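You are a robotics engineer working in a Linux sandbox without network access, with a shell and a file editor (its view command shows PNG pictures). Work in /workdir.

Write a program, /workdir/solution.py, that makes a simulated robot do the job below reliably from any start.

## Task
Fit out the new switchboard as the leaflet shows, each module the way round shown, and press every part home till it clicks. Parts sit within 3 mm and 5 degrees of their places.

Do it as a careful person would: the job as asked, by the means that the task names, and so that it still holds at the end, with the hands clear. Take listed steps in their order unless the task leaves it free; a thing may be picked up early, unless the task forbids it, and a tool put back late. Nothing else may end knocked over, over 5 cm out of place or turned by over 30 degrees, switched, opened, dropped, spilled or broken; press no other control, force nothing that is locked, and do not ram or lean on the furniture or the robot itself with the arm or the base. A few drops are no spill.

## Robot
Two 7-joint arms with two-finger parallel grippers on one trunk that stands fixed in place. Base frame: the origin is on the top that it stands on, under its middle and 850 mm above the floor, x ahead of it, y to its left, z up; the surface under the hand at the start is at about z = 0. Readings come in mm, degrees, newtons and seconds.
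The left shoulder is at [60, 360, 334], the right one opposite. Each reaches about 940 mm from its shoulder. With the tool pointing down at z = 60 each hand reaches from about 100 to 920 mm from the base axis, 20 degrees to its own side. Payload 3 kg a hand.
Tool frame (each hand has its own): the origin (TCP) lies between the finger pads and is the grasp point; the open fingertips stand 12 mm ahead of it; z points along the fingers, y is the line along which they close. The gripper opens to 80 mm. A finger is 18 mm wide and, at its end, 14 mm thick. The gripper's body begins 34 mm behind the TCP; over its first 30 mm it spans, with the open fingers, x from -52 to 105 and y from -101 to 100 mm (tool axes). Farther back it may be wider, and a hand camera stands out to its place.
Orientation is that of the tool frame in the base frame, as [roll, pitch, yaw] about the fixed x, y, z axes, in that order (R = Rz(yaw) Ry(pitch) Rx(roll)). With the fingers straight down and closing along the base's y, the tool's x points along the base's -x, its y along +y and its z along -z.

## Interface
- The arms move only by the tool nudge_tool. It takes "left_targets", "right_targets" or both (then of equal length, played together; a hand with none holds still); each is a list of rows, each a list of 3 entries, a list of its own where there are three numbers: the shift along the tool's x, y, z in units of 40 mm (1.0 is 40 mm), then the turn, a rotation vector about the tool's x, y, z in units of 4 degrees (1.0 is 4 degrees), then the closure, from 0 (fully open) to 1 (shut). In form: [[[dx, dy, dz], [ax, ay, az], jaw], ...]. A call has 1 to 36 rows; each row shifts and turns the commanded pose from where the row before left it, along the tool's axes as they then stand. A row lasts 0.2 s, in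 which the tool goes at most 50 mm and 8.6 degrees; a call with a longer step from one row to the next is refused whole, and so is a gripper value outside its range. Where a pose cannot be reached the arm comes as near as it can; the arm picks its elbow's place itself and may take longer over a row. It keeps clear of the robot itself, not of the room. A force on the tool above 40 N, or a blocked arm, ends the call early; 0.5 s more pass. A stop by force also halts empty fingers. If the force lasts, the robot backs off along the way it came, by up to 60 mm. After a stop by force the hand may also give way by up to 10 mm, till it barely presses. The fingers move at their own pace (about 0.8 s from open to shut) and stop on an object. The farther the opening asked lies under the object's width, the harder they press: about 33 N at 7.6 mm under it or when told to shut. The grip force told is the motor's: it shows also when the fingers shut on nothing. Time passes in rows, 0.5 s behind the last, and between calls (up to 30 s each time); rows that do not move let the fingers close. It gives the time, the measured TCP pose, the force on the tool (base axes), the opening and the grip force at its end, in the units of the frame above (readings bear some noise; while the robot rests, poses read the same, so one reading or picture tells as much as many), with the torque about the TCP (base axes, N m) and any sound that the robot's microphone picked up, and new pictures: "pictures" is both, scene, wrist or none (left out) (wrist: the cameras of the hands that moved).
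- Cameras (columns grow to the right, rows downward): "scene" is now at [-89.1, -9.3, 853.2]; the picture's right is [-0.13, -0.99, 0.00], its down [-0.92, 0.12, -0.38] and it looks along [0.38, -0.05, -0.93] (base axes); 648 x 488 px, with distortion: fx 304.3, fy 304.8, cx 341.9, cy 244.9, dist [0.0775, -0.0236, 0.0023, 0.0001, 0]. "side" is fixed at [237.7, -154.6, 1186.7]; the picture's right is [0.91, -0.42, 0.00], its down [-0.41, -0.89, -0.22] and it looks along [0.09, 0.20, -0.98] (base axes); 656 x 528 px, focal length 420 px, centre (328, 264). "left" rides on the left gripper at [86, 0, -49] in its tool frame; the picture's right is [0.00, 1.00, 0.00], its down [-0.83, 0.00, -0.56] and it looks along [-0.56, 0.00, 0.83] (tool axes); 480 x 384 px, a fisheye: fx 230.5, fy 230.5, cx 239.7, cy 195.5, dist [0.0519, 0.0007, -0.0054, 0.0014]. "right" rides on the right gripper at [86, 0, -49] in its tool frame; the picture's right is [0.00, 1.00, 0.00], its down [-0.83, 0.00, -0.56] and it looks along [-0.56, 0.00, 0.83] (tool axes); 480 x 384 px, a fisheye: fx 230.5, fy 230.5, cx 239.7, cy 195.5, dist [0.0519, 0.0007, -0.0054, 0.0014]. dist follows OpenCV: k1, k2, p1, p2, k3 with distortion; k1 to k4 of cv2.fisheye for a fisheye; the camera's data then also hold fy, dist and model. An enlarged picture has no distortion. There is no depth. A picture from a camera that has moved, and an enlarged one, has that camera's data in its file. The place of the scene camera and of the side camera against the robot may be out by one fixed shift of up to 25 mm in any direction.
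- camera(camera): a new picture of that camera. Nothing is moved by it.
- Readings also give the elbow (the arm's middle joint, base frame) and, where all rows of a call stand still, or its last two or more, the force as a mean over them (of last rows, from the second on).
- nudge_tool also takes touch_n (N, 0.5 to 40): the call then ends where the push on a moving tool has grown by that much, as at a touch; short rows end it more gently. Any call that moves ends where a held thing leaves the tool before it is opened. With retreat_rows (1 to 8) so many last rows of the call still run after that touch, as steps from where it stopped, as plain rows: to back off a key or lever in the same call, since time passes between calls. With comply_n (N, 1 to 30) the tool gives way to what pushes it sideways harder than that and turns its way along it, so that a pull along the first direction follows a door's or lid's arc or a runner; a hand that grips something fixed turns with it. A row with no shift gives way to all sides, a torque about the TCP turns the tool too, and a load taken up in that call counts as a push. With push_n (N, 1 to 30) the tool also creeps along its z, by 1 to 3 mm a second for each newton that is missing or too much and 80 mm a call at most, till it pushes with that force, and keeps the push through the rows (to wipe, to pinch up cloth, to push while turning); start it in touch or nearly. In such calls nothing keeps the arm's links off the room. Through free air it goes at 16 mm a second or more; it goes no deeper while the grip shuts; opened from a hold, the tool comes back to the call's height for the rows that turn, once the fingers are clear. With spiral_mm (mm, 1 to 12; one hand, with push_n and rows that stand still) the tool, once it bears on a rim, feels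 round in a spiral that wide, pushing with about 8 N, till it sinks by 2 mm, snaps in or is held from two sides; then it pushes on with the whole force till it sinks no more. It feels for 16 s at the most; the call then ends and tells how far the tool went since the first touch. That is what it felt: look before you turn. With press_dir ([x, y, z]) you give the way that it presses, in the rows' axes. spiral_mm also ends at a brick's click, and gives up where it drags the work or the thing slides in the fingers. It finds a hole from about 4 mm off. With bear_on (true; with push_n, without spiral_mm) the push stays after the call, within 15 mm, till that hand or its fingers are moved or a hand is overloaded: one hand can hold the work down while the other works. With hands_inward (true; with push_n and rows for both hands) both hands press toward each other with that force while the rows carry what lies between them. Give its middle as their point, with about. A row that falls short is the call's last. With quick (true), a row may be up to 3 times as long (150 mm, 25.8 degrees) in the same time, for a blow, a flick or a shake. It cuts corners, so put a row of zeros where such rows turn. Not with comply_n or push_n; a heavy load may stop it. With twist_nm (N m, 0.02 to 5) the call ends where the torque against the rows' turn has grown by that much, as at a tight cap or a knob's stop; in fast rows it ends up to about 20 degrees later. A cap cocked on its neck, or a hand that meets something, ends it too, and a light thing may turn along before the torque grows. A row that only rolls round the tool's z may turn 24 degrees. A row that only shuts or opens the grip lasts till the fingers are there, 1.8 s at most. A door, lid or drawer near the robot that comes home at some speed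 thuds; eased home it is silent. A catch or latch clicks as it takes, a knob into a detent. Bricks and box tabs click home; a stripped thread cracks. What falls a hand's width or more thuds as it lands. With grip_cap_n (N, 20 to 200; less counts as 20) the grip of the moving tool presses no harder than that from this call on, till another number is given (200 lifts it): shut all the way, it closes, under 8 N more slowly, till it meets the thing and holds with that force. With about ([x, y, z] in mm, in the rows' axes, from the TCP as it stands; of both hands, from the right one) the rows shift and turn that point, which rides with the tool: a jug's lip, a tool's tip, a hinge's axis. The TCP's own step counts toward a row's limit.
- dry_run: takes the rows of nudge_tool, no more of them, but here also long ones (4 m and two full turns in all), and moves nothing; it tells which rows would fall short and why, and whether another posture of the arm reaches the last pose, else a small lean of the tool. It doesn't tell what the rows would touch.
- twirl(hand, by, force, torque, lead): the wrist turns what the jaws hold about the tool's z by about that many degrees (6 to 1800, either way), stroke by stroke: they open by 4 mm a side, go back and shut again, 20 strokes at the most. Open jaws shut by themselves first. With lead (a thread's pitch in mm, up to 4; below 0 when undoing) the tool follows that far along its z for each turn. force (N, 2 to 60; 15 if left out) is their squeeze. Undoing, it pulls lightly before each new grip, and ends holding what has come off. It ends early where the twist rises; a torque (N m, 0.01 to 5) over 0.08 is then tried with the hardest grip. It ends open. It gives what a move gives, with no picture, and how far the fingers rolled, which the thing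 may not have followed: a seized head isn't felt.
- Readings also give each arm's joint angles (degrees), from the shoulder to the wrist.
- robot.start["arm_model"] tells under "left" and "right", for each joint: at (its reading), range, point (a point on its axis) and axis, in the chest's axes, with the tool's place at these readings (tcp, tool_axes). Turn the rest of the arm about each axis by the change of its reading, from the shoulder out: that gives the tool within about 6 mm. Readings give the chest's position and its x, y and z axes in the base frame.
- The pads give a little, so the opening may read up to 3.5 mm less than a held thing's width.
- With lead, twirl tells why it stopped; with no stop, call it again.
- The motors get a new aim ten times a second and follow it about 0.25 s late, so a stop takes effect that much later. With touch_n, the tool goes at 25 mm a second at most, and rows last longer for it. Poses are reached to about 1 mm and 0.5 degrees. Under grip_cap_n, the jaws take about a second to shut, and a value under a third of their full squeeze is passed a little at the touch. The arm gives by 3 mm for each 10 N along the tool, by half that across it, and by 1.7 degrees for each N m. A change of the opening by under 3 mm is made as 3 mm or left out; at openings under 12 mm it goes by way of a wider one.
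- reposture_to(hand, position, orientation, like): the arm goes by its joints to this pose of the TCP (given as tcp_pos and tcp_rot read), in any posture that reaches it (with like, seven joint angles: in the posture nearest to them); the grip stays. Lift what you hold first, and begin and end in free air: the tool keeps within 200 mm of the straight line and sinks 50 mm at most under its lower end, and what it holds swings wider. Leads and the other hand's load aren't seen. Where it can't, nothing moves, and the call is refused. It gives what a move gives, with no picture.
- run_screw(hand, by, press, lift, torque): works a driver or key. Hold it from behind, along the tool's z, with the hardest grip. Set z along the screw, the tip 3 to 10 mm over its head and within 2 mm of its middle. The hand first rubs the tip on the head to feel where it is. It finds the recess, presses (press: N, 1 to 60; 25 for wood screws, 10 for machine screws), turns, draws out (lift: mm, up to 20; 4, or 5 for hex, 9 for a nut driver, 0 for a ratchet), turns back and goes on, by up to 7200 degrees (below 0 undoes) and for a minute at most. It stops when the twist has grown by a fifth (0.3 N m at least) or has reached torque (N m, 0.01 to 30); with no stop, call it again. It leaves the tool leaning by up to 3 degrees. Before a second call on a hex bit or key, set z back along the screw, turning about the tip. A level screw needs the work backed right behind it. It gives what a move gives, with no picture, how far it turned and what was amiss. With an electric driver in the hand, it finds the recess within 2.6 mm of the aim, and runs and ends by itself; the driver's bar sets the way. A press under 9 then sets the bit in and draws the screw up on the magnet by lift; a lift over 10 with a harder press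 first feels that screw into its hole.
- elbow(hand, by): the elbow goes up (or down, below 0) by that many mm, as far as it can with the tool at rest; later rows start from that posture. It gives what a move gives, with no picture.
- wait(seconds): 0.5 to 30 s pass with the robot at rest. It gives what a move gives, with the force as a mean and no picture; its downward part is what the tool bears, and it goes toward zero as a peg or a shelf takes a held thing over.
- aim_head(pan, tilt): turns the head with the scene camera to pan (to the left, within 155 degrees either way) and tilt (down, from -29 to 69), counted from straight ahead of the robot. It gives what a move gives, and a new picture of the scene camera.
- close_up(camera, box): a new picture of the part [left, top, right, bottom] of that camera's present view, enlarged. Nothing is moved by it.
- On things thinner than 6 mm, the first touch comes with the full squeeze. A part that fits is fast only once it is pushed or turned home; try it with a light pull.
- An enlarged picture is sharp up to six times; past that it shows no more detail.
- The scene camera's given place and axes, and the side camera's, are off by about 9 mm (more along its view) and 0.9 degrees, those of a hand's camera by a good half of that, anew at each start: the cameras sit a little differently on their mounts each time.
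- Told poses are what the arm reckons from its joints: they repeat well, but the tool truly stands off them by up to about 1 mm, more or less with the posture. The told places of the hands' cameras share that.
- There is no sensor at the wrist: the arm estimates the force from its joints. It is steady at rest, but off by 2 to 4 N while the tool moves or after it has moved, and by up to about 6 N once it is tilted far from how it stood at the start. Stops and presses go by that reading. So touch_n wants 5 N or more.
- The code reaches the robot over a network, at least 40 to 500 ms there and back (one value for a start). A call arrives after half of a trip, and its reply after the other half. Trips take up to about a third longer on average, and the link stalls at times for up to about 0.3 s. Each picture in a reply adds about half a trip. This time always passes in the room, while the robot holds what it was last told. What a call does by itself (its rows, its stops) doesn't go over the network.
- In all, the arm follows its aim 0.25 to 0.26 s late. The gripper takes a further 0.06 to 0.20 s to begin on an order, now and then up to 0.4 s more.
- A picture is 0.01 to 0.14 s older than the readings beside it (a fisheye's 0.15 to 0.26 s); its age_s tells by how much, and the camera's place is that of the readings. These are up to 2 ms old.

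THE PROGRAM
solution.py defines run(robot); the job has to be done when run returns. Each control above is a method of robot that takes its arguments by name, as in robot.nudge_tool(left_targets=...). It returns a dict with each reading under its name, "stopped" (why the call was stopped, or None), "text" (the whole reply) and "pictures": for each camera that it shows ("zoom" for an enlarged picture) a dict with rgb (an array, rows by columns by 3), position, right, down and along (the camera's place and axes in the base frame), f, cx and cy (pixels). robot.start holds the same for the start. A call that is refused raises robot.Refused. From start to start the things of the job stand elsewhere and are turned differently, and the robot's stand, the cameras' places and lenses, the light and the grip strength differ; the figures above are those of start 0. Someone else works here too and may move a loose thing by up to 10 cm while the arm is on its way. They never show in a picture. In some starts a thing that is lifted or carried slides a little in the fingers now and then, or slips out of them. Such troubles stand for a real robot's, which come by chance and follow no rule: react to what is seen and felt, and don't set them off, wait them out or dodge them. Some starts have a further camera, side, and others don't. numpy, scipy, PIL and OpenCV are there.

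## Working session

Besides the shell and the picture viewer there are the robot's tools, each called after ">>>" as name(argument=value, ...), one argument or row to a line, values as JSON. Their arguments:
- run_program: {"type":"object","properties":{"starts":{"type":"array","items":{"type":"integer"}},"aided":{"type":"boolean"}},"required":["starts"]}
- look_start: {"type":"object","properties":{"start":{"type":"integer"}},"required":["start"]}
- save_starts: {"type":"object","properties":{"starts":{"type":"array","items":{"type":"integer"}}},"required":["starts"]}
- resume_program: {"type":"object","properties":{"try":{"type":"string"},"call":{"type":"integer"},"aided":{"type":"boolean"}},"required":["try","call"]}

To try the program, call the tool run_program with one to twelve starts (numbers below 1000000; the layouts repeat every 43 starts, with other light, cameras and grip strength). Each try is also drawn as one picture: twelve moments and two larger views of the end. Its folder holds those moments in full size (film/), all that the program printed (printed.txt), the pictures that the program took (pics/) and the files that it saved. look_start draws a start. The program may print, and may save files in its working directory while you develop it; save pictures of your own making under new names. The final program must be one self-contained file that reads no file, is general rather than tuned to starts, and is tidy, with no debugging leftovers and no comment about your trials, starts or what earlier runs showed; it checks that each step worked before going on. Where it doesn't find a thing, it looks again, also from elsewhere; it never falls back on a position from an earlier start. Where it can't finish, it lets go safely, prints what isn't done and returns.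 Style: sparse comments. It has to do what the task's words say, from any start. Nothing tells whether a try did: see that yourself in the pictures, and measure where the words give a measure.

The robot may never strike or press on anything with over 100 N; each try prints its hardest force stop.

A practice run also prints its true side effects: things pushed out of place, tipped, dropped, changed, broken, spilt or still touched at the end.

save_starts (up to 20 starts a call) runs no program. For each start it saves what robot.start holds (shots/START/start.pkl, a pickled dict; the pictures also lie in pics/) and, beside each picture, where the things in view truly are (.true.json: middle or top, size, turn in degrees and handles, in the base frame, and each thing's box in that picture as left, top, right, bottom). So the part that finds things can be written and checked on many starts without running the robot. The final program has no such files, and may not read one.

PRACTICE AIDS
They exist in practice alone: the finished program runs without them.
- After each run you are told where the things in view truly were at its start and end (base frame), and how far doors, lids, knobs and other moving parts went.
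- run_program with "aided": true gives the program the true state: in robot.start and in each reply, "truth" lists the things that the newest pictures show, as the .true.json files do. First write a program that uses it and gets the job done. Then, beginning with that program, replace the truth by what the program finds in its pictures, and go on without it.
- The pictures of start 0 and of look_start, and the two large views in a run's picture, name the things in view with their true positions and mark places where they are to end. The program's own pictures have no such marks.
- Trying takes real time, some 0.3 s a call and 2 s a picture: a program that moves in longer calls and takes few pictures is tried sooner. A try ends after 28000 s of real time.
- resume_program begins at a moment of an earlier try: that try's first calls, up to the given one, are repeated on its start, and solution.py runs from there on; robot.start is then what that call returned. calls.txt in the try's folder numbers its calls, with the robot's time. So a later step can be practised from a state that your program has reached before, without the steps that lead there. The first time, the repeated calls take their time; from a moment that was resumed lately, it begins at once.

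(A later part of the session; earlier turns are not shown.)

```bash
cd /workdir && cat src/e_job.py
```

```text
# ---------------------------------------------------------------- the job

# The leaflet's steps; places are in the case's frame, whose y points to the yellow arrow.
SUNK = 12.5
STEPS = [(kind, flat(*place)) for kind, place in (
    ('black rocker', (-56.25, 32, SUNK)), ('black rocker', (-33.75, 32, SUNK)),
    ('blue bell push', (-11.25, 32, SUNK)), ('blank module', (11.25, 32, SUNK)),
    ('fan regulator', (45, 32, SUNK)),
    ('white outlet', (-45, -32, SUNK)), ('black rocker', (-11.25, -32, SUNK)),
    ('red lamp rocker', (11.25, -32, SUNK)), ('grey outlet', (45, -32, SUNK)),
    (COVER, (0, 0, 36)),
    ('knob', (45, 32, 45.5)),
    ('green cap', (-45, -32, 36.5)), ('orange cap', (45, -32, 36.5)))]


@dataclass
class Handling:
    """How a kind of part is taken, put in and pressed, in its own frame."""
    grips: list         # each the tool's yaw, its place along x, the width between the fingers, and its rank
    height: float       # of the TCP in the grip
    entry: float = 0    # how far over its seat it begins to go in
    let_go: float = 0   # how far over its seat it may be let go
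    floor: float = 0    # the level that the fingertips must not pass while they hold it
    spot: np.ndarray = None     # where the fingertips press
    spread: float = 0   # their opening for that


def handling_of_fallen(kind):
    """With the camera's side toward the part's top, a lean of the hand raises that top; other grips only move it."""
    (tilt, height, width), shape = FALLEN[kind][2:], SHAPES[kind]
    x, _, z = apply(shape.attitude, (0, 0, height))
    length = np.ptp(shape.edges[..., 0]) + 1
    grips = [(0, x, width, 0), (180, x, width, 2 * (tilt < 180)), (90, 0, length, 4), (270, 0, length, 4)]
    return Handling(grips, max(20, z, shape.top - 12))


ACROSS = [(90, 0, 21.7, 0), (270, 0, 21.7, 0), (0, 0, 44, 1), (180, 0, 44, 1)]
ROCKER = Handling(ACROSS, 36.5, 23.5, 20.5, 50.5, flat(4, -7, 35.7))
WIDE = Handling([(yaw, 0, 44, 0) for yaw in QUARTERS], 36.5, 23.5, 20.5, 50.5, flat(0, 0, FACE), spread=14)
CAP = Handling([(90, 0, 13.8, 0), (270, 0, 13.8, 0)], 27, 9, 6, 0, flat(0, 0, 26.2))
HANDLING = {
    'black rocker': ROCKER, 'blue bell push': ROCKER, 'red lamp rocker': ROCKER,
    'blank module': Handling(ACROSS, 36.5, 23.5, 20.5, 50.5, flat(4, 0, FACE)),
    'fan regulator': WIDE, 'white outlet': WIDE, 'grey outlet': WIDE, 'green cap': CAP, 'orange cap': CAP,
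    'knob': Handling([(yaw, 0, 25, yaw % 180 == 0) for yaw in QUARTERS], 18, 9.5, 6.5, 0, flat(0, 0, 16)),
    # The cover's middle bar ends lower than the modules, so one edge of the tilted fingers presses it.
    COVER: Handling([(180, 45, 18, 0), (0, 45, 18, 1), (0, -45, 18, 1), (180, -45, 18, 2)], 12.5, 9.5, 11, 46,
                    pose((0, -2, 8), turn('x', 15)) @ flat(0, 14, 0)),
    **{kind: handling_of_fallen(kind) for kind in FALLEN},
}
PARKING = {'left': pointing_down((380, 500, 380), 180), 'right': pointing_down((280, -620, 400), 135)}
WINDOWS = {'case': [(265, -50, 130), (265, -230, 130), (265, 130, 130)],
           COVER: [(300, -385, 130), (300, -540, 130), (300, -230, 130)],
           'tray': [(305, y, 100) for y in (150, 300, 450)]}
STEEPEST_LEAN, LEANING_HEIGHT = 72, 38


def square(x, y, half, z):
    return np.array([(x + a * half, y + b * half, z) for a in (-1, 1) for b in (-1, 1)])


def corners(kind, place):
    points = SHAPES[kind].edges.reshape(-1, 3)
    return apply(place, np.stack(np.meshgrid(*np.c_[points.min(0), points.max(0)]), -1).reshape(-1, 3))


def upright(tool):
    return pointing_down(tool[:3, 3], yaw_of(tool))


def unrolled(tool):
    return pointing_down(tool[:3, 3], yaw_of(tool), lean_of(tool))


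def at_height(tool, z):
    return shifted(tool, (0, 0, z - tool[2, 3]))


def lookout(x, y, yaw=0):
    return pointing_down((max(x, 345), y, 220), yaw)


def is_near(tool, other, gap):
    return norm((tool - other)[:3, 3] * [1, 1, 0.15]) < gap and abs(wrap(yaw_of(tool) - yaw_of(other))) < 15


def grip_width(kind, hold):
    return next(width for yaw, _, width, _ in HANDLING[kind].grips if abs(wrap(yaw - yaw_of(hold))) < 45)


def fallen_kinds(kind):
    return [name for name in FALLEN if FALLEN[name][0] == kind]


class Job:
    def __init__(self, robot):
        self.robot = robot
        self.arms = {side: Arm(robot, side) for side in ('left', 'right')}
        self.arm = None
        self.seen, self.fitted, self.barred = [], [], []
        self.case, self.board = None, assembly([])
        self.case_lost, self.case_rough = True, True
        self.tray_yaw, self.tray_end = None, None
        self.released, self.misses = None, 0
        self.dropped, self.searches = {}, []

    def use(self, side):
        """Only one arm at a time is out over the work."""
        if self.arm is not self.arms[side]:
            other = self.arms['right' if side == 'left' else 'left']
            other.travel(PARKING[other.side])
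            self.arm, self.case_rough = self.arms[side], True
        if not self.arm.calibrated:
            self.calibrate()

    # ---- finding things

    def is_board(self, view, part):
        if not is_over(self.case, part.place):
            return False
        return part.kind == COVER or shows_through(view, self.board, self.case, part)

    def note(self, view, kinds, window, least=FAIR):
        """Brings what is known of a window of the counter up to date."""
        levels = [TRAY_FLOOR, COUNTER]
        if self.dropped.keys() & kinds and apart(self.case, flat(*window)) < 135 + window[2]:
            levels.append(CASE_TOP)
        found = [sighting for sighting in recognise(view, kinds, window, self.case, levels)
                 if sighting.support > least and not self.is_board(view, sighting)]
        self.seen = found + [old for old in self.seen if not (
            old.kind in kinds and np.abs(old.place[:2, 3] - window[:2]).max() < window[2] - 8
            or any(apart(old.place, new.place) < 20 for new in found))]
        return found

    def lose_sight(self, kind, y):
        self.seen, self.dropped[kind] = [part for part in self.seen if part.kind != kind], y
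        self.plan_searches(kind)

    def plan_searches(self, kind):
        middle = self.dropped.get(kind, 300)
        windows = WINDOWS.get(kind) or [(305, middle + y, 100) for y in (0, -200, 200, -400, 400)
                                        if -350 < middle + y < 850]
        self.searches = [(window, yaw) for yaw in (0, 40, -40) for window in windows]

    def overlook(self, window, yaw=0):
        x, y, half = window
        self.arm.travel(lookout(x + 40, y, yaw))
        return self.arm.look(square(x, y, half + (25 if half < 120 else 60), 30))

    def search(self, kind, window, yaw):
        """Looks for a part that is missing; for a small one, enlarged patch by patch."""
        view = self.overlook(window, yaw)
        if kind == COVER:
            self.note(view, [kind], window)
            return
        for x in 135, 225, 315, 400:
            for y in window[1] - 50, window[1] + 50:
                self.note(self.arm.look(square(x, y, 75, 20)), SMALL_PARTS + fallen_kinds(kind), (x, y, 55), CLEAR)

    def find_case(self):
        board = assembly(STEPS[:len(self.fitted) + bool(self.released)])
        windows = WINDOWS['case'] if self.case is None else [(*self.case[:2, 3], 130), *WINDOWS['case']]
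        for yaw in (0, 40, -40):
            for window in windows:
                view = self.overlook(window, yaw)
                fits = [fit_freely(view, board, place @ flat(0, 0, 0, angle), 6)
                        for place in likely_places(view, board, COUNTER, window, 2) for angle in (0, 180)]
                fits = [(borne.mean() - 0.06 * (colour_misfits(view, board, place).mean() - 1), place)
                        for place, borne in fits]
                log('find case', [(p[:3, 3], round(yaw_of(p)), round(s, 2)) for s, p in fits])
                support, place = max(fits, key=lambda fitted: fitted[0], default=(0, None))
                if support > FAIR:
                    along = view.camera[:3, 2]
                    self.case = flat(*place[:3, 3] - along * place[2, 3] / along[2], yaw_of(place))
                    self.case_lost, self.case_rough = False, True
                    return
        raise Trouble('the case is nowhere to be seen')

    def calibrate(self):
        """Finds how the hand's camera sits on its mount, from views of the case from three sides."""
        arm, board = self.arm, self.board
        for attempt in range(4):
            if self.case_lost or attempt:
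                self.find_case()
            views = []
            for yaw, back, z in ((90, 10, 150), (0, 30, 125), (-90, 20, 110)):
                yaw += yaw_of(self.case) + 25 * attempt
                arm.travel(pointing_down(apply(flat(*self.case[:2, 3], z, yaw), (-back, 0, 0)), yaw))
                view = arm.look(corners('case', self.case))
                place, borne = fit_freely(view, board, self.case, 20)
                views.append((view.told, np.linalg.inv(view.camera) @ place, borne.mean()))

            def misfit(values):
                case = flat(*values[6:8], 0, values[8])
                return np.concatenate([*(twist_between(case, twisted(told, values[:6]) @ seen) * [1, 1, 1, 2, 2, 2]
                                         for told, seen, _ in views), values[:6] * [0.1, 0.1, 0.1, 1, 1, 1]])

            result = least_squares(misfit, np.r_[arm.mount, self.case[:2, 3], yaw_of(self.case)])
            log('calib', result.x, [round(v[2], 2) for v in views], np.abs(result.fun[:-6]).max())
            if np.abs(result.fun[:-6]).max() < 1.5 and min(support for _, _, support in views) > FAIR:
                arm.mount, arm.calibrated = result.x[:6], True
                self.case = flat(*result.x[6:8], 0, result.x[8])
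                return
        raise Trouble(f'the {arm.side} camera cannot be calibrated')

    def read_tray(self):
        """The parts lie on the tray all one way round, which the rockers show."""
        for yaw in (0, 40, -40):
            for window in WINDOWS['tray']:
                self.note(self.overlook(window, yaw), SMALL_PARTS, window, CLEAR)
            log([(s.kind, s.place[:2, 3].round().tolist(), round(yaw_of(s.place)), round(s.support, 2)) for s in self.seen])
            yaws = np.array([yaw_of(part.place) for part in self.seen if SHAPES[part.kind].lookalikes != (0,)])
            agreeing = (np.abs(wrap(yaws[:, None] - yaws)) < 6).sum(1)
            if agreeing.max(initial=0) >= 3:
                self.tray_yaw, self.tray_end = yaws[agreeing.argmax()], max(part.place[1, 3] for part in self.seen) + 45
                return
        raise Trouble('the tray of parts is nowhere to be seen')

    def way_round(self, part):
        """A part that looks the same both ways round is taken to lie as the others do."""
        if SHAPES[part.kind].lookalikes == (0,):
            period = 1 if part.kind == 'knob' else 180
            off = yaw_of(part.place) - self.tray_yaw
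            return part.place @ flat(0, 0, 0, wrap(off, period) - off)
        return part.place

    # ---- taking a part

    def finger_room(self, kind, place, hold):
        """The free space beside the fingers when they lie against the part."""
        room, back = 30, np.linalg.inv(place @ hold)
        for other in self.seen:
            if apart(other.place, place) > 20 and other.kind != COVER:
                x, y, z = apply(back @ other.place, SHAPES[other.kind].edges.reshape(-1, 3)).T
                beside = (z < FINGER_REACH + 2) & (np.abs(x) < 11)
                room = min([room, *(np.abs(y[beside]) - grip_width(kind, hold) / 2 - 14)])
        return room

    def choose_hold(self, part, seat):
        """The cost of the easiest grip on a part, and the tool's pose for it in the part's frame."""
        way, place, ease, options = HANDLING[part.kind], self.way_round(part), self.arm.kinematics.ease, []
        for yaw, slide, _, rank in way.grips:
            hold = pointing_down((slide, 0, way.height), yaw)
            tool = place @ hold
            if part.kind != COVER:
                tool = pointing_down(tool[:3, 3], yaw_of(tool), -9 * self.arm.kinematics.is_cramped(tool))
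                hold = np.linalg.inv(place) @ tool
            too_far = max(0, overreach(apply(tool, HAND_RIM)))
            failures = sum(is_near(tool, bad, 12) for bad in self.barred)
            cost = (ease(tool) + ease(shifted(tool, (0, 0, 28)))
                    + (0 if part.kind in FALLEN else ease(self.case @ seat @ hold))
                    + (10 * too_far if too_far < 50 or part.kind == COVER else np.inf)
                    + 100 * max(0, 4 - self.finger_room(part.kind, place, hold)) ** 2
                    + 0.3 * abs(wrap(yaw_of(tool) - yaw_of(self.arm.aim))) + 500 * rank + 5000 * failures)
            options.append((cost, hold))
        return min(options, key=lambda option: option[0])

    def hover(self, part, hold):
        tool = self.way_round(part) @ hold
        return unrolled(shifted(tool, (0, 0, 32 if part.kind in SMALL_PARTS else 46)))

    def vantage(self, part, hold):
        """Where the hand has its last look at a part; how a fallen one lies shows best from high above."""
        return lookout(*part.place[:2, 3] - (60, 0)) if part.kind in FALLEN else self.hover(part, hold)

    def is_solid(self, part):
        """A real part shows the same from a second place, which a chance match, as on the leaflet, does not."""
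        x, y, z = part.place[:3, 3]
        self.arm.travel(lookout(x - 30, y + 100))
        view = self.arm.look(square(x, y, 50, z + 21))
        place, borne = fit(view, SHAPES[part.kind], part.place, [3, 3, 0, 0, 0, 0], [3, 3, 2, 3, 3, 2])
        second = weigh(view, part.kind, place, borne)
        log('  second look', round(second.support, 2), round(second.evidence))
        show(view, [(SHAPES[part.kind], second.place)])
        return second.support > CLEAR

    def reach(self, goal):
        """Travels to a pose, which stays barred if that fails."""
        self.barred.append(goal)
        self.arm.travel(goal)
        self.barred.pop()

    def approach(self, kind, seat):
        """Brings the hand over a part of this kind, as a fresh close look shows it; gives the part and the hold."""
        wanted = [kind, *fallen_kinds(kind)]
        for _ in range(20):
            options = [(*self.choose_hold(part, seat), part) for part in self.seen if part.kind in wanted]
            options = [option for option in options if option[0] < np.inf]
            if not options:
                if not self.searches:
                    break
                self.search(kind, *self.searches.pop(0))
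                continue
            strays = [option for option in options if option[2].kind in FALLEN or is_over(self.case, option[2].place)]
            _, hold, part = (max(strays, key=lambda option: option[2].evidence) if strays
                             else min(options, key=lambda option: option[0]))
< truncated lines 298-301 >
...e) if kind == COVER else square(x, y, 50, z + 21))
            upset = part.kind in FALLEN or kind in self.dropped
            for part in self.note(view, wanted if kind == COVER else SMALL_PARTS + wanted[1:] * upset, (x, y, 42)):
                show(view, [(SHAPES[part.kind], part.place)])
                if part.kind in wanted:
                    cost, hold = self.choose_hold(part, seat)
                    log('close', part.kind, part.place[:3, 3], round(yaw_of(part.place), 1), 'sup %.2f ev %.0f cost %.0f' % (part.support, part.evidence, cost), 'hold', round(yaw_of(hold)))
                    ready = cost < np.inf and is_near(self.vantage(part, hold), self.arm.aim, 8)
                    if part.support < GOOD or ready and part.kind in FALLEN and not self.is_solid(part):
                        self.seen.remove(part)
                    elif ready:
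                        return part, hold
        raise Trouble(f'no {kind} is to be seen within reach')

    def lower(self, goal, gap):
        """Goes down to the goal, making up for the arm's lag from gap mm above it; ends at a touch.

        Gives how far above the goal the tool stands.
        """
        arm = self.arm
        above = shifted(goal, (0, 0, gap))
        if not arm.nudge(above, pace=5, touch_n=9):
            lag = (arm.tool[:3, 3] - above[:3, 3]) * [1, 1, 0]
            arm.nudge(shifted(goal, -lag), pace=2, touch_n=9)
        log('  lower end', arm.tool[:3, 3] - goal[:3, 3], arm.reading('wrist_force'))
        return arm.tool[2, 3] - goal[2, 3]

    def take(self, kind, place, hold):
        """From above a part: grips it and lifts it."""
        arm, width = self.arm, grip_width(kind, hold)
        tool = place @ hold @ flat(0, (0, 1.3, -1.3)[self.misses % 3], 0)
        hover = at_height(tool, arm.aim[2, 3])
        play = 7 if is_over(self.case, place) else np.clip(self.finger_room(kind, place, hold), 4, 12)
        arm.nudge(hover, opening=width + play)
        arm.nudge()
        self.misses += 1
        self.barred.append(tool)
        short = self.lower(tool, SHAPES[kind].top + FINGER_REACH + 3 - hold[2, 3])
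        if short > (5.5 if kind in FALLEN else 2.5):
            arm.nudge(hover)
            raise Trouble(f'the fingers met something beside the {kind}')
        if short > 2.5:
            arm.nudge(shifted(tool, (0, 0, short + 1)))
        arm.nudge(opening=0)
        log('  gripped', arm.reading('width'), arm.reading('gripper_force'))
        if abs(arm.reading('width') - width + 1) > (7 if kind in FALLEN else 2.5):
            arm.nudge(opening=width + 6)
            arm.nudge(hover)
            raise Trouble(f'the {kind} is not between the fingers')
        self.seen = [other for other in self.seen if apart(other.place, place) > 10]
        self.released, self.misses, self.barred = None, 0, []
        slide = np.linalg.inv(arm.tool) @ place @ upright(hold)
        slide[1, 3] = 0
        arm.held = Load(kind, place, upright(hold), slide, float(arm.reading('width')))
        arm.nudge(unrolled(hover), pace=6)

    def bare_ground(self):
        """The plainest place on the counter beyond the tray, with room for the hand behind it."""
        view = self.overlook((360, self.tray_end + 200, 130))
        patch = np.stack(np.meshgrid(np.arange(-90, 90, 3), np.arange(-50, 130, 3), 0), -1)[:, :, 0]

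        def clutter(place):
            colours = np.log(cv2.GaussianBlur(view.sample(view.project(patch + place)), (0, 0), 2) + 15)
            return np.percentile(norm(colours - np.median(colours, (0, 1))), 97)

        return min(((x, self.tray_end + y, COUNTER) for x in (345, 375) for y in (100, 140, 180, 220)), key=clutter)

    def stand_up(self, part, hold):
        """Sets a fallen part down on bare ground, turned toward upright as far as the hand can lean."""
        arm, shape, kind = self.arm, SHAPES[part.kind], FALLEN[part.kind][0]
        tilt = tilt_of(part.place @ shape.attitude)
        aside = 0 if tilt > 165 else yaw_of(hold)
        x, y, z = self.bare_ground()
        self.reach(self.hover(part, hold))
        self.take(part.kind, part.place, hold)
        above = pointing_down((x, y, CARRY_HEIGHT), aside - 90)
        tool = pointing_down((x, y, z), aside - 90, min(tilt, STEEPEST_LEAN) if abs(aside) < 45 else 0)
        lowest = apply(tool @ arm.held.place, shape.edges)[..., 2].min()
        log('stand up', part.kind, round(tilt), x, round(y), round(aside), round(lowest, 1))
        arm.travel(above)
        arm.nudge(at_height(tool, CARRY_HEIGHT))
        self.lower(at_height(tool, max(-lowest - 0.5, LEANING_HEIGHT * (lean_of(tool) > 50))), 12)
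        self.release()
        self.lose_sight(kind, y)
        self.seen.append(Sighting(kind, flat(x, y, z, yaw_of(above)), FAIR, 0))
        arm.nudge(at_height(arm.aim, CARRY_HEIGHT))
        arm.nudge(above, opening=80)

    def fetch(self, kind, seat):
        for _ in range(5):
            part, hold = self.approach(kind, seat)
            if part.kind == kind:
                self.take(kind, self.way_round(part), hold)
                return
            self.stand_up(part, hold)
        raise Trouble(f'the {kind} does not stay upright')

    # ---- putting it in

    def track_case(self, view, blockers):
        case, borne = fit(view, self.board, self.case, [5, 5, 0, 0, 0, 1.5], [3, 3, 0, 0, 0, 1], blockers)
        log('case', twist_between(self.case, case)[[0, 1, 5]], round(borne.mean(), 2))
        # The slots repeat, so a case that has been moved may still seem to fit a little way off.
        if borne.mean() < 0.4 or not self.case_rough and apart(case, self.case) > 2.5:
            self.case_lost = True
            raise Trouble('the case is not where it was')
        self.case, self.case_rough = case, False

    def sight_seat(self, seat):
        """From above the seat: how the held part hangs, and where the seat is."""
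        arm, load = self.arm, self.arm.held
        shape = joined([(load.kind, np.linalg.inv(load.hold))])
        view = arm.look(np.vstack([corners(load.kind, arm.tool @ load.place),
                                   square(*(self.case @ seat)[:2, 3], 50, 36)]))
        held, borne = fit(view, shape, arm.tool @ load.slide, [3, 1, 6, 0, 0, 0], [2, 0.7, 3, 0.4, 0.4, 0.5])
        tipped, better = fit(view, shape, arm.tool @ load.slide, [6, 1, 6, 0, 9, 0], [2, 0.7, 3, 0.4, 3, 0.5])
        if better.mean() > borne.mean() + 0.15:
            held, borne = tipped, better
        log('held', twist_between(arm.tool, held), round(borne.mean(), 2), round(better.mean(), 2))
        if borne.mean() < GOOD:
            self.put_back()
            raise Trouble(f'the {load.kind} has shifted in the fingers')
        load.slide = np.linalg.inv(arm.tool) @ held
        self.track_case(view, [shape.solid(held)])
        show(view, [(shape, held), (self.board, self.case)])

    def release(self):
        arm, load = self.arm, self.arm.held
        arm.held = None
        arm.nudge(opening=grip_width(load.kind, load.hold) + 7)
        arm.nudge(shifted(arm.aim, (0, 0, 25)), pace=6)

    def put_back(self):
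        arm, load = self.arm, self.arm.held
        tool = load.origin @ np.linalg.inv(load.place)
        arm.travel(unrolled(shifted(tool, (0, 0, 30))), 150 if load.kind == COVER else CARRY_HEIGHT)
        arm.nudge(shifted(tool, (0, 0, 30)))
        self.lower(shifted(tool, (0, 0, -1)), 12)
        self.release()
        if is_over(self.case, load.origin) and load.kind not in FALLEN:
            self.released = load
        else:
            self.seen.append(Sighting(load.kind, load.origin, GOOD, 0))

    def insert(self, kind, seat):
        """Lets go of the held part once it has gone some way into its seat."""
        arm, load, way = self.arm, self.arm.held, HANDLING[kind]
        lift = self.board.top + 5 - seat[2, 3]

        def goal(above, aside=(0, 0)):
            return self.case @ seat @ flat(*aside, above) @ np.linalg.inv(load.place)

        arm.travel(unrolled(goal(lift)), 150 if kind == COVER else CARRY_HEIGHT)
        checkpoint(self, 'over')
        for aside in (0, 0), (0, 0), (1.3, 0), (-1.3, 0), (0, 1.3), (0, -1.3):
            for _ in range(3):
                self.sight_seat(seat)
                off = apart(goal(lift), arm.tool)
                arm.nudge(goal(lift))
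                if off < 2:
                    break
            floor = way.floor + 2 * (load.hold[0, 3] < 0)
            depth = max(-1, floor - apply(goal(0), FINGERTIPS)[:, 2].min())
            arm.clicked = False
            reached = depth + self.lower(goal(depth, aside), max(way.entry + 3 - depth, 3))
            log('  reached', round(reached, 1), 'of', round(depth, 1))
            if way.let_go < reached < way.entry + 3 and not floor:
                arm.nudge(push_n=9, spiral_mm=3)
                reached = arm.tool[2, 3] - goal(0)[2, 3]
                arm.aim = arm.tool
                log('  spiral', round(reached, 1), arm.tool[:3, 3] - goal(0)[:3, 3])
            if reached < max(way.let_go, depth + 1.2):
                self.released = load
                self.release()
                return
            arm.nudge(goal(lift, aside), pace=6)
        if way is CAP and not load.reversed:
            load.hold, load.origin = flat(0, 0, 0, 180) @ load.hold, load.origin @ flat(0, 0, 0, 180)
            load.reversed = True
        else:
            self.put_back()
        raise Trouble(f'the {kind} does not go in')

    def inspect(self, kind, seat):
        """Looks whether the part that was let go stands in its seat, and the case in its place."""
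        arm, shape, way = self.arm, SHAPES[kind], HANDLING[kind]
        hover = self.case @ seat @ flat(0, 0, way.entry + 20) @ self.released.hold
        if norm(arm.tool[:3, 3] - hover[:3, 3]) > 25:
            arm.travel(hover)
        view = arm.look(np.vstack([corners(kind, self.case @ seat), square(*(self.case @ seat)[:2, 3], 45, 40)]))
        halfway = self.case @ seat @ flat(0, 0, way.entry / 2)
        place, borne = fit(view, shape, halfway, [3, 3, way.entry / 2 + 2, 0, 0, 0],
                           [1, 1, 5, 1, 1, 0 if kind == 'knob' else 1], [self.board.solid(self.case)])
        log('inspect', twist_between(self.case @ seat, place), round(borne.mean(), 2))
        show(view, [(shape, place)])
        if kind in SMALL_PARTS or borne.mean() < CLEAR:
            self.track_case(view, [shape.solid(place)])
        return borne.mean() > FAIR

    def press(self, kind, seat, most):
        """Presses a part down with growing force till it clicks; gives how far over its seat it stayed."""
        arm, way = self.arm, HANDLING[kind]
        home = self.case @ seat @ way.spot @ pointing_down((0, 0, FINGER_REACH), yaw_of(self.released.hold))
        hover = shifted(home, (0, 0, way.entry + 6))
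        above = at_height(home, max(hover[2, 3], arm.aim[2, 3]))
        if arm.nudge(above, opening=way.spread):
            arm.travel(upright(above))
        arm.nudge(hover)
        rest = arm.reading('wrist_force')[2]
        self.lower(shifted(home, (0, 0, -2)), way.entry)
        trace = []
        rubs = [4.5, 3.5, 2.5] if kind == COVER else []
        for _ in range(24):
            trace.append('%.1f/%.0f' % (arm.tool[2, 3] - home[2, 3], arm.reading('wrist_force')[2] - rest))
            clicked, force = arm.clicked, arm.reading('wrist_force')[2] - rest
            if force > (22 if clicked else most) or arm.tool[2, 3] < home[2, 3] - 3:
                break
            if rubs and force > 7 and arm.tool[2, 3] > home[2, 3] + 3:
                # The cover lies on the modules' heads; slid about, it drops over them.
                trace.append('RUB')
                arm.rub(rubs.pop())
            elif arm.nudge(shifted(arm.aim, (0, 0, -1.5))) or clicked:
                break
        log('  press', *trace, 'CLICK' if arm.clicked else 'NO CLICK')
        proud = arm.tool[2, 3] - home[2, 3]
        arm.nudge(shifted(hover, (0, 0, 10)), pace=8)
        arm.nudge(upright(arm.aim), opening=80)
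        return proud

    def install(self, kind, seat):
        if self.case_lost or self.tray_yaw is None:
            self.use('left')
            if self.case_lost:
                self.find_case()
            if self.tray_yaw is None:
                self.read_tray()
        self.use('right' if kind == COVER else 'left')
        if self.arm.held and self.arm.held.kind in FALLEN:
            self.put_back()
        if not self.released:
            if not self.arm.held:
                self.fetch(kind, seat)
            self.insert(kind, seat)
        checkpoint(self, 'placed')
        seen = self.inspect(kind, seat)
        proud = self.press(kind, seat, 30 if seen else 8)
        if proud < -2.5:
            self.released = None
            raise Trouble(f'the {kind} is not in its seat')
        if not self.arm.clicked and (proud < HANDLING[kind].entry - 3 or not seen):
            proud = self.press(kind, seat, 32)
        if proud > HANDLING[kind].entry - 3:
            self.take(kind, self.case @ seat @ flat(0, 0, proud), self.released.hold)
        if proud > 2.5 or not self.arm.clicked:
            raise Trouble(f'the {kind} has not clicked home')
        self.released = None
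        self.fitted.append((kind, seat))
        self.board = assembly(self.fitted)

    def back_off(self, kind, seat):
        arm = self.arm
        if arm and arm.lost:
            place = arm.tool @ arm.lost.place
            if arm.lost.kind == kind and apart(place, self.case @ seat) < 4:
                self.released = arm.lost
            self.lose_sight(kind, place[1, 3])
            arm.lost = None
        if arm:
            clear = 95 if self.case is not None and is_over(self.case, arm.tool) else 70
            arm.nudge(unrolled(at_height(arm.tool, max(clear, arm.tool[2, 3]))), pace=8)
            if not arm.held:
                arm.nudge(opening=80)

    def attempt(self, action, *arguments):
        try:
            action(*arguments)
            return True
        except (Trouble, self.robot.Refused) as trouble:
            print(f'{action.__name__}: {trouble}')
            return False

    def run(self):
        for kind, seat in STEPS[len(self.fitted):]:
            checkpoint(self, kind)
            self.plan_searches(kind)
            for _ in range(7):
                if self.attempt(self.install, kind, seat):
                    break
                self.attempt(self.back_off, kind, seat)
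            else:
                break
        for arm in self.arms.values():
            if arm.held:
                self.attempt(self.use, arm.side)
                self.attempt(self.put_back)
        if self.arm:
            self.attempt(self.arm.travel, PARKING[self.arm.side])
        undone = [kind for kind, _ in STEPS[len(self.fitted):]]
        print('Not fitted: ' + ', '.join(undone) if undone else 'Every part has clicked home.')


def run(robot):
    Job(robot).run()
```

```bash
cd /workdir && sed -n 292,305p src/e_job.py; cat src/a_head.py src/d_motion.py
```

```text
                    break
                self.search(kind, *self.searches.pop(0))
                continue
            strays = [option for option in options if option[2].kind in FALLEN or is_over(self.case, option[2].place)]
            _, hold, part = (max(strays, key=lambda option: option[2].evidence) if strays
                             else min(options, key=lambda option: option[0]))
            self.seen.remove(part)
            self.reach(self.vantage(part, hold))
            x, y, z = part.place[:3, 3]
            view = self.arm.look(corners(kind, part.place) if kind == COVER else square(x, y, 50, z + 21))
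            upset = part.kind in FALLEN or kind in self.dropped
            for part in self.note(view, wanted if kind == COVER else SMALL_PARTS + wanted[1:] * upset, (x, y, 42)):
                show(view, [(SHAPES[part.kind], part.place)])
                if part.kind in wanted:
"""Fit out the modular switchboard: modules, cover plate, fan knob, safety caps.

Lengths are in mm, angles in degrees, poses are 4 x 4 matrices in the base frame.
"""
from dataclasses import dataclass

import cv2
import numpy as np
from scipy.optimize import least_squares
from scipy.spatial.distance import cdist
from scipy.spatial.transform import Rotation


# ---------------------------------------------------------------- poses

def turn(axes, angles):
    return Rotation.from_euler(axes, angles, degrees=True).as_matrix()


def pose(position=(0, 0, 0), rotation=np.eye(3)):
    matrix = np.eye(4)
    matrix[:3, :3], matrix[:3, 3] = rotation, position
    return matrix


def flat(x, y, z, yaw=0.0):
    return pose((x, y, z), turn('z', yaw))


def pointing_down(position, yaw, lean=0.0):
    """A tool pose with the camera's side toward yaw; lean raises that side."""
    return pose(position, turn('ZXY', [yaw, 180, lean]))


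def shifted(matrix, by):
    return pose(matrix[:3, 3] + by, matrix[:3, :3])


def twisted(matrix, twist):
    """The pose shifted and turned along its own axes."""
    return matrix @ pose(twist[:3], Rotation.from_rotvec(twist[3:], degrees=True).as_matrix())


def twist_between(first, second):
    step = np.linalg.inv(first) @ second
    return np.r_[step[:3, 3], Rotation.from_matrix(step[:3, :3]).as_rotvec(degrees=True)]


def apply(matrix, points):
    return np.asarray(points, float) @ matrix[:3, :3].T + matrix[:3, 3]


def yaw_of(matrix):
    return np.degrees(np.arctan2(matrix[1, 0], matrix[0, 0]))


def lean_of(tool):
    return np.degrees(np.arcsin(tool[2, 0]))


def tilt_of(matrix):
    return np.degrees(np.arccos(np.clip(matrix[2, 2], -1, 1)))


def wrap(angle, period=360):
    return (angle + period / 2) % period - period / 2


def norm(vectors):
    return np.linalg.norm(vectors, axis=-1)


def apart(first, second):
    return norm(first[:2, 3] - second[:2, 3])


# ---------------------------------------------------------------- arms

LIMITS = np.array([[-164, 164], [-99, 99], [-164, 164], [6, 174], [-164, 164], [-33, 179], [-209, 119]])
UPPER_ARM, FOREARM, WRIST = np.array([82.5, 0, 316]), np.array([-82.5, 0, 384]), np.array([-88, 0, 207])
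HAND_RIM = np.array([[x, y, -40] for x, y in ((130, 0), (-52, 0), (0, 101), (0, -101),
                                              (20, 98), (20, -98), (-20, 98), (-20, -98))])
BASE_RADIUS, BACK_OF_COUNTER = 101, 430
FINGER_REACH = 12
FINGERTIPS = np.array([(9, 0, FINGER_REACH), (-9, 0, FINGER_REACH)])
CARRY_HEIGHT = 110


class Trouble(Exception):
    """A step did not work."""


@dataclass
class Load:
    """What a hand holds: where it stood, the tool's planned pose in its frame, and how it has slid from that."""
    kind: str
    origin: np.ndarray
    hold: np.ndarray
    slide: np.ndarray
    width: float
    reversed: bool = False

    @property
    def place(self):
        return self.slide @ np.linalg.inv(self.hold)


def free_lean(z, height):
    """How far the tool may lean at z on a way that crosses at that height."""
    return np.interp(z, [72, height], [0, 32])


def overreach(points):
    """How far these points go into the things that stand and lean at the back of the counter."""
    return (points[:, 0] - 0.7 * points[:, 2]).max() - BACK_OF_COUNTER


class Kinematics:
    def __init__(self, start, side):
        self.sign = 1 if side == 'right' else -1
        self.shoulder = np.add(start['chest position'], start['arm_model'][side]['point'][0])
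        self.refused, self.load_rim = [], None

    def chain(self, joints):
        """Elbow, wrist and tool positions and tool rotations for rows of joint angles."""
        q = np.atleast_2d(joints) * [self.sign, 1, self.sign, 1, self.sign, 1, self.sign]
        upper = turn('ZYZ', q[:, :3])
        fore = upper @ turn('y', q[:, 3:4])
        hand = fore @ turn('ZY', q[:, 4:6])
        elbow = self.shoulder + upper @ UPPER_ARM
        wrist = elbow + fore @ FOREARM
        return elbow, wrist, wrist + hand @ WRIST, hand @ turn('z', q[:, 6:])

    def postures(self, tool):
        """All postures that reach a pose, over a grid of angles of the last joint."""
        q7 = np.arange(LIMITS[6, 0] + 1, LIMITS[6, 1], 2.0)
        wrist = tool[:3, :3] @ turn('z', -self.sign * q7[:, None])
        span = np.einsum('nji,nj->ni', wrist, tool[:3, 3] - wrist @ WRIST - self.shoulder)
        upper, fore = norm(UPPER_ARM), norm(FOREARM)
        with np.errstate(invalid='ignore'):
            q4 = (np.arccos((norm(span) ** 2 - upper ** 2 - fore ** 2) / (2 * upper * fore))
                  + np.arcsin(UPPER_ARM[0] / upper) - np.arcsin(FOREARM[0] / fore))
            across = UPPER_ARM[0] * np.cos(q4) - UPPER_ARM[2] * np.sin(q4) + FOREARM[0]
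            along = UPPER_ARM[0] * np.sin(q4) + UPPER_ARM[2] * np.cos(q4) + FOREARM[2]
            swivel = np.arcsin(-self.sign * span[:, 1] / across)
        found = [np.zeros((0, 7))]
        real = np.isfinite(swivel)
        if real.any():
            q7, wrist, span, q4, across, along, swivel = (
                values[real] for values in (q7, wrist, span, q4, across, along, swivel))
            for q5 in (swivel, np.copysign(np.pi, swivel) - swivel):
                q6 = np.arctan2(across * np.cos(q5), along) - np.arctan2(span[:, 0], span[:, 2])
                lower = np.c_[np.degrees(q4), np.degrees(q5), wrap(np.degrees(q6) - 90) + 90]
                arm = wrist @ turn('YZY', lower * [1, self.sign, 1]).transpose(0, 2, 1)
                angles = np.degrees([self.sign * np.arctan2(arm[:, 1, 2], arm[:, 0, 2]),
                                     np.arccos(np.clip(arm[:, 2, 2], -1, 1)),
                                     self.sign * np.arctan2(arm[:, 2, 1], -arm[:, 2, 0])]).T
                found += [np.c_[angles, lower, q7], np.c_[wrap(angles * [1, -1, 1] + [180, 0, 180]), lower, q7]]
        found = np.vstack(found)
        found = found[((found > LIMITS[:, 0] + 1) & (found < LIMITS[:, 1] - 1)).all(1) & (np.abs(found[:, 1]) < 82)]
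        return found[self.wrist_gap(found) > 2] if len(found) else found

    @staticmethod
    def features(joints):
        """Coordinates in which distance means motion, also with the upper arm upright."""
        q1, q2, q3 = joints[:, :3].T
        return np.c_[q1 + q3, 2 * q2 * np.cos(np.radians(q1)), 2 * q2 * np.sin(np.radians(q1)),
                     0.6 * q1, 0.6 * q3, joints[:, 3:]]

    @staticmethod
    def wrist_gap(joints):
        """The gap between the wrist's housings and the arm's own shoulder, all taken as balls."""
        upper = turn('ZYZ', joints[:, :3])
        fore = upper @ turn('YZ', joints[:, 3:5])
        centre = upper @ (UPPER_ARM + turn('y', joints[:, 3:4]) @ FOREARM)[..., None]
        hand, column = fore @ turn('y', joints[:, 5:6]), turn('z', joints[:, :1])
        wrist = centre + np.concatenate([fore @ np.array([[0, 84, 0], [0, 81, -63], [0, 0, 4]]).T,
                                         hand @ np.array([[-88, 0, -6], [-88, 0, 60]]).T], 2)
        shoulder = column @ np.array([[0, -86, 0], [0, 88, 0], [0, 0, 0], [0, 0, -80], [0, 0, -160]]).T
        gaps = np.linalg.norm(shoulder[..., None] - wrist[:, :, None], axis=1) - [123, 103, 122, 111, 113]
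        return gaps.min((1, 2))

    def body_gap(self, joints):
        """The gap between the arm and the mast or the other arm's shoulder."""
        elbow, wrist, tip, rotation = self.chain(joints)
        flange, other = tip - WRIST[2] * rotation[:, :, 2], self.shoulder * [1, -1, 1]
        mast = norm(np.linspace(elbow, wrist, 6)[..., :2]).min(0)
        return np.minimum(np.minimum(norm(flange - other), norm(wrist - other)) - 205, mast - 105)

    def strain(self, joints):
        """Grows near joint limits, near the robot itself, with the elbow swung aside and near refused postures."""
        margin = np.minimum(joints - LIMITS[:, 0], LIMITS[:, 1] - joints)
        strain = 400 * (np.exp(-margin / [8, 8, 8, 5, 5, 5, 8])).sum(1)
        strain += 2000 * np.exp(-np.maximum(self.wrist_gap(joints), -30) / 5)
        strain += 1000 * np.exp(-np.maximum(self.body_gap(joints), -30) / 8)
        # Folded with the wrist turned this way, the arm drifts toward its own shoulder.
        strain += 600 * (joints[:, 4] < -90) * np.clip((joints[:, 3] - 150) / 10, 0, 1)
        strain += 0.1 * (joints[:, 1] * np.sin(np.radians(joints[:, 2]))) ** 2 + 0.01 * joints[:, 2] ** 2
        for refused in self.refused:
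            strain += 30000 * np.exp(-(norm(self.features(joints) - self.features(refused[None])) / 12) ** 2)
        return strain

    def room(self, points):
        """How far these points stay off the two arms' bases."""
        return min(norm(points[:, :2] - self.shoulder[:2] * [1, side]).min() for side in (1, -1)) - BASE_RADIUS

    def clearances(self, tool):
        """The hand has to stay off the bases; a wide load also off the back of the counter, and over the work."""
        gaps = [self.room(apply(tool, HAND_RIM))]
        if self.load_rim is not None:
            rim = apply(tool, self.load_rim)
            gaps += [self.room(rim) - 22, -overreach(rim) - 40, rim[:, 2].min() - 60]
        return np.array(gaps)

    def ease(self, tool):
        """The least strain with which a pose is reached."""
        postures = self.postures(tool)
        return self.strain(postures).min() if len(postures) and self.room(apply(tool, HAND_RIM)) >= 0 else np.inf

    def outward(self, place):
        way = (place - self.shoulder) * [1, 1, 0]
        return way / norm(way)

    def is_cramped(self, tool):
        """Close to the arm's base with the camera outward, where a lean frees the wrist."""
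        return norm((tool[:3, 3] - self.shoulder)[:2]) < 205 and tool[:3, 0] @ self.outward(tool[:3, 3]) > 0.5

    def leaning(self, tool, angle):
        about = Rotation.from_rotvec(angle * np.cross(self.outward(tool[:3, 3]), [0, 0, 1]), degrees=True)
        return pose(tool[:3, 3], about.as_matrix() @ tool[:3, :3])

    def follow(self, joints, tools, height):
        """The smoothest row of postures along a row of tool poses, and its cost.

        High up the tool may lean outward, which lets the wrist turn over.
        """
        layers, sources, cost = [np.array([joints])], [], np.zeros(1)
        allowed = np.minimum(self.clearances(tools[0]), self.clearances(tools[-1])).clip(max=0) - 2
        for tool in tools:
            last = tool is tools[-1]
            most = 0 if last else int(free_lean(tool[2, 3], height))
            leans = {lean: self.leaning(tool, lean) for lean in range(0, most + 1, 8)}
            options = {lean: self.postures(leant) for lean, leant in leans.items()
                       if (self.clearances(leant) >= allowed).all()}
            if not sum(map(len, options.values())):
                return np.inf, None
            layer = np.vstack(list(options.values()))
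            steps = cdist(self.features(layers[-1]), self.features(layer), 'sqeuclidean') + cost[:, None]
            sources.append(steps.argmin(0))
            cost = steps.min(0) + self.strain(layer) * (20 if last else 0.5)
            cost += np.concatenate([np.full(len(postures), 3 * lean) for lean, postures in options.items()])
            layers.append(layer)
        index, postures = cost.argmin(), []
        for layer, source in zip(layers[::-1], sources[::-1]):
            postures.insert(0, layer[index])
            index = source[index]
        return cost.min(), postures

    def strays(self, first, last, line, height, tilt):
        """How badly a plain joint move leaves a line of points or the upright, or grazes the arm; 1 is fair."""
        between = np.linspace(first, last, 9)[1:-1]
        places, rotations = self.chain(between)[2:]
        off = norm(places[:, None] - line).min(1) / np.interp(places[:, 2], [80, 110], [3, 9])
        lean = np.degrees(np.arccos(np.clip(-rotations[:, 2, 2], -1, 1))) - tilt - free_lean(places[:, 2], height)
        return max(off.max(), lean.max() / 4, 1 - self.wrist_gap(between).min() / 2)

    def thinned(self, joints, postures, *route):
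        """The fewest of these postures that still keep the tool on the line."""
        chosen = [joints]
        while postures:
            near = [i for i, posture in enumerate(postures) if np.abs(posture - chosen[-1]).max() < 60]
            index = next((i for i in near[::-1] if self.strays(chosen[-1], postures[i], *route) < 1), 0)
            if self.strays(chosen[-1], postures[index], *route) > 2.5:
                return None
            chosen.append(postures[index])
            postures = postures[index + 1:]
        return chosen[1:]

    def climb(self, place, height):
        """Corners of the way up from a place; near its base the arm can only rise slantwise."""
        steep = max(min(height, 74 + 0.55 * (norm((place - self.shoulder)[:2]) - 162)), place[2])
        out = self.outward(place) * max(height - steep, 0) / 0.55
        return [np.r_[place[:2], steep], np.r_[(place + out)[:2], max(height, steep)]]

    def leg(self, joints, tool, goal, height):
        """Postures that take the tool up, across and down to the goal, or None."""
        corners = np.array([tool[:3, 3], *self.climb(tool[:3, 3], height),
                            *self.climb(goal[:3, 3], height)[::-1], goal[:3, 3]])
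        lengths = norm(np.diff(corners, axis=0))
        marks = np.r_[0, np.cumsum(lengths + 1e-3)]
        line = np.array([np.interp(np.linspace(0, marks[-1], 400), marks, axis) for axis in corners.T]).T
        crossing = np.array([0, 0, 1, 0, 0])
        swing, leans, plans = wrap(yaw_of(goal) - yaw_of(tool)), np.array([lean_of(tool), lean_of(goal)]), []
        for by in (swing, swing - np.copysign(360, swing)):
            counts = np.ceil(np.maximum(lengths / 15 - 0.01, crossing * max(abs(by) / 10, 10))).astype(int)
            stretches = zip(corners, corners[1:], counts, crossing, crossing.cumsum())
            stations = [(start + (end - start) * t, done + share * (t - 1))
                        for start, end, count, share, done in stretches
                        for t in np.linspace(0, 1, count + 1)[1:]]
            tools = [pointing_down(place, yaw_of(tool) + by * t, leans @ (1 - t, t)) for place, t in stations]
            cost, postures = self.follow(joints, tools, height)
            postures = postures and self.thinned(joints, postures, line, height, np.abs(leans).max())
            if postures:
                plans.append((cost + 20 * abs(by), postures))
        return min(plans, key=lambda plan: plan[0])[1] if plans else None

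    def ways(self, joints, tool, goal, height):
        """The direct way, then ways over open ground, where the wrist can unwind."""
        yield self.leg(joints, tool, goal, height)
        for yaw in sorted(range(0, 360, 60), key=lambda yaw: abs(wrap(yaw - yaw_of(tool)))):
            halt = pointing_down([305, -40 * self.sign, height + 15], yaw)
            first = self.leg(joints, tool, halt, height)
            second = first and self.leg(first[-1], halt, goal, height)
            yield second and first + second

    def plan(self, joints, tool, goal, height):
        """The first way that ends in an easy posture, else the one that ends easiest."""
        found, easy = [], self.ease(goal) + 100
        for postures in filter(None, self.ways(joints, tool, goal, height)):
            found.append((self.strain(postures[-1][None])[0], postures))
            if found[-1][0] < easy:
                break
        return min(found, key=lambda way: way[0])[1] if found else None


class Arm:
    def __init__(self, robot, side):
        self.robot, self.side, self.reply = robot, side, robot.start
        self.kinematics = Kinematics(robot.start, side)
        self.aim, self.opening = self.tool, 80
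        self.lens = lens = robot.start['pictures'][side]
        axes = Rotation.from_matrix(np.c_[lens['right'], lens['down'], lens['along']]).as_matrix()
        self.lens_place = np.linalg.inv(self.tool) @ pose(lens['position'], axes)
        self.mount, self.calibrated = np.zeros(6), False
        self.held, self.lost, self.clicked = None, None, False

    def reading(self, name):
        return np.array(self.reply[f'{self.side}_{name}'], float)

    @property
    def tool(self):
        return pose(self.reading('tcp_pos'), turn('xyz', self.reading('tcp_rot')))

    def listen(self, reply):
        self.clicked |= any('heard' in line and ('snap' in line or 'click' in line)
                            for line in reply['text'].split('\n'))
        return reply

    def take_in(self, reply, goal):
        """Keeps the readings of a move; gives why it was stopped, if it was."""
        self.reply = self.listen(reply)
        stopped = reply['stopped'] or ('out of reach' if 'out of reach' in reply['text'] else None)
        self.aim = self.tool if stopped else goal
        note_reply(self, stopped)
        if stopped and 'blocked' in stopped:
            self.kinematics.refused.append(self.reading('joint angles'))
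        if self.held and self.reading('width') < self.held.width - 3:
            self.held, self.lost = None, self.held
            raise Trouble('the part slipped out of the fingers')
        return stopped

    def glide(self, stations, **options):
        """Moves through a row of poses; gives why it was stopped, if it was."""
        twists = map(twist_between, [self.aim, *stations], stations)
        rows = [[(twist[:3] / 40).tolist(), (twist[3:] / 4).tolist(), 1 - self.opening / 80] for twist in twists]
        return self.take_in(self.robot.nudge_tool(**{f'{self.side}_targets': rows}, **options), stations[-1])

    def nudge(self, goal=None, opening=None, pace=15, **options):
        """A straight move, pace mm a row."""
        self.opening = self.opening if opening is None else float(opening)
        twist = twist_between(self.aim, self.aim if goal is None else goal)
        count = int(min(36, max(1, np.ceil(norm(twist[:3]) / pace), np.ceil(norm(twist[3:]) / 5))))
        return self.glide([twisted(self.aim, twist * (i + 1) / count) for i in range(count)], **options)

    def rub(self, radius):
        """Moves level in a widening spiral, and back to its middle."""
        spiral = [shifted(self.aim, turn('z', 30 * i)[:, 0] * radius * i / 35) for i in range(1, 36)]
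        return self.glide([*spiral, self.aim])

    def adopt(self, joints):
        """Goes by the joints to a posture; tells whether the arm got there."""
        (place,), (rotation,) = self.kinematics.chain(joints)[2:]
        angles = Rotation.from_matrix(rotation).as_euler('xyz', degrees=True)
        try:
            reply = self.robot.reposture_to(hand=self.side, position=place.tolist(), orientation=angles.tolist(),
                                            like=joints.tolist())
            stopped = self.take_in(reply, pose(place, rotation))
        except self.robot.Refused:
            log('REFUSED', np.round(joints), np.round(place))
            stopped = 'blocked'
        if stopped and 'blocked' not in stopped:
            raise Trouble(stopped)
        if stopped:
            self.kinematics.refused.append(joints)
        return not stopped

    def travel(self, goal, height=CARRY_HEIGHT):
        """Moves up, across and down through free air, minding the arm's posture."""
        kinematics, escapes = self.kinematics, 0
        wide = self.held and self.held.kind == COVER
        kinematics.load_rim = apply(self.held.place, SHAPES[COVER].edges[:, 0]) if wide else None
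        for attempt in range(15):
            postures = kinematics.plan(self.reading('joint angles'), self.tool, goal, height)
            if postures and all(self.adopt(joints) for joints in postures):
                return
            cramped = norm((self.tool[:3, 3] - kinematics.shoulder)[:2]) < 235
            if cramped and escapes < 4 and (not postures or attempt % 3 == 2):
                log('ESCAPE')
                away = 18 * kinematics.outward(self.tool[:3, 3]) + (0, 0, 12)
                self.nudge(shifted(kinematics.leaning(self.tool, 3), away), pace=6)
                kinematics.refused.clear()
                escapes += 1
            elif not postures:
                break
        raise Trouble(f'the {self.side} arm finds no way to {np.round(goal[:3, 3])}')

    def blocks(self):
        half = float(self.reading('width')) / 2
        return np.array([*(block(20, 15.5, -10, 13, y=side * (half + 7.4)) for side in (1, -1)),
                         *(block(24, 33, -40, -8, y=side * (half + 16)) for side in (1, -1)),
                         block(87, 202, -100, -33, x=-8.5)])

    def look(self, points):
        """An enlarged picture of the hand's camera round these points."""
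        lens = self.lens
        local = apply(np.linalg.inv(self.tool @ twisted(self.lens_place, self.mount)), points)
        slant = np.arctan2(norm(local[:, :2]), local[:, 2])
        radius = lens['f'] * slant * (1 + lens['dist'][0] * slant ** 2)
        pixels = local[:, :2] * (radius / (norm(local[:, :2]) + 1e-9))[:, None] + [lens['cx'], lens['cy']]
        size = np.array(lens['rgb'].shape[1::-1])
        pixels = np.clip(pixels, 0, size)
        half = np.clip(np.ptp(pixels, axis=0).max() / 2, 45, 170)
        middle = np.clip((pixels.min(0) + pixels.max(0)) / 2, half, size - half)
        box = [int(value) for value in (*(middle - half), *(middle + half))]
        picture = self.listen(self.robot.close_up(camera=self.side, box=box))['pictures']['zoom']
        return View(picture, self.tool @ self.lens_place, self.mount, [(self.tool, self.blocks())])
```

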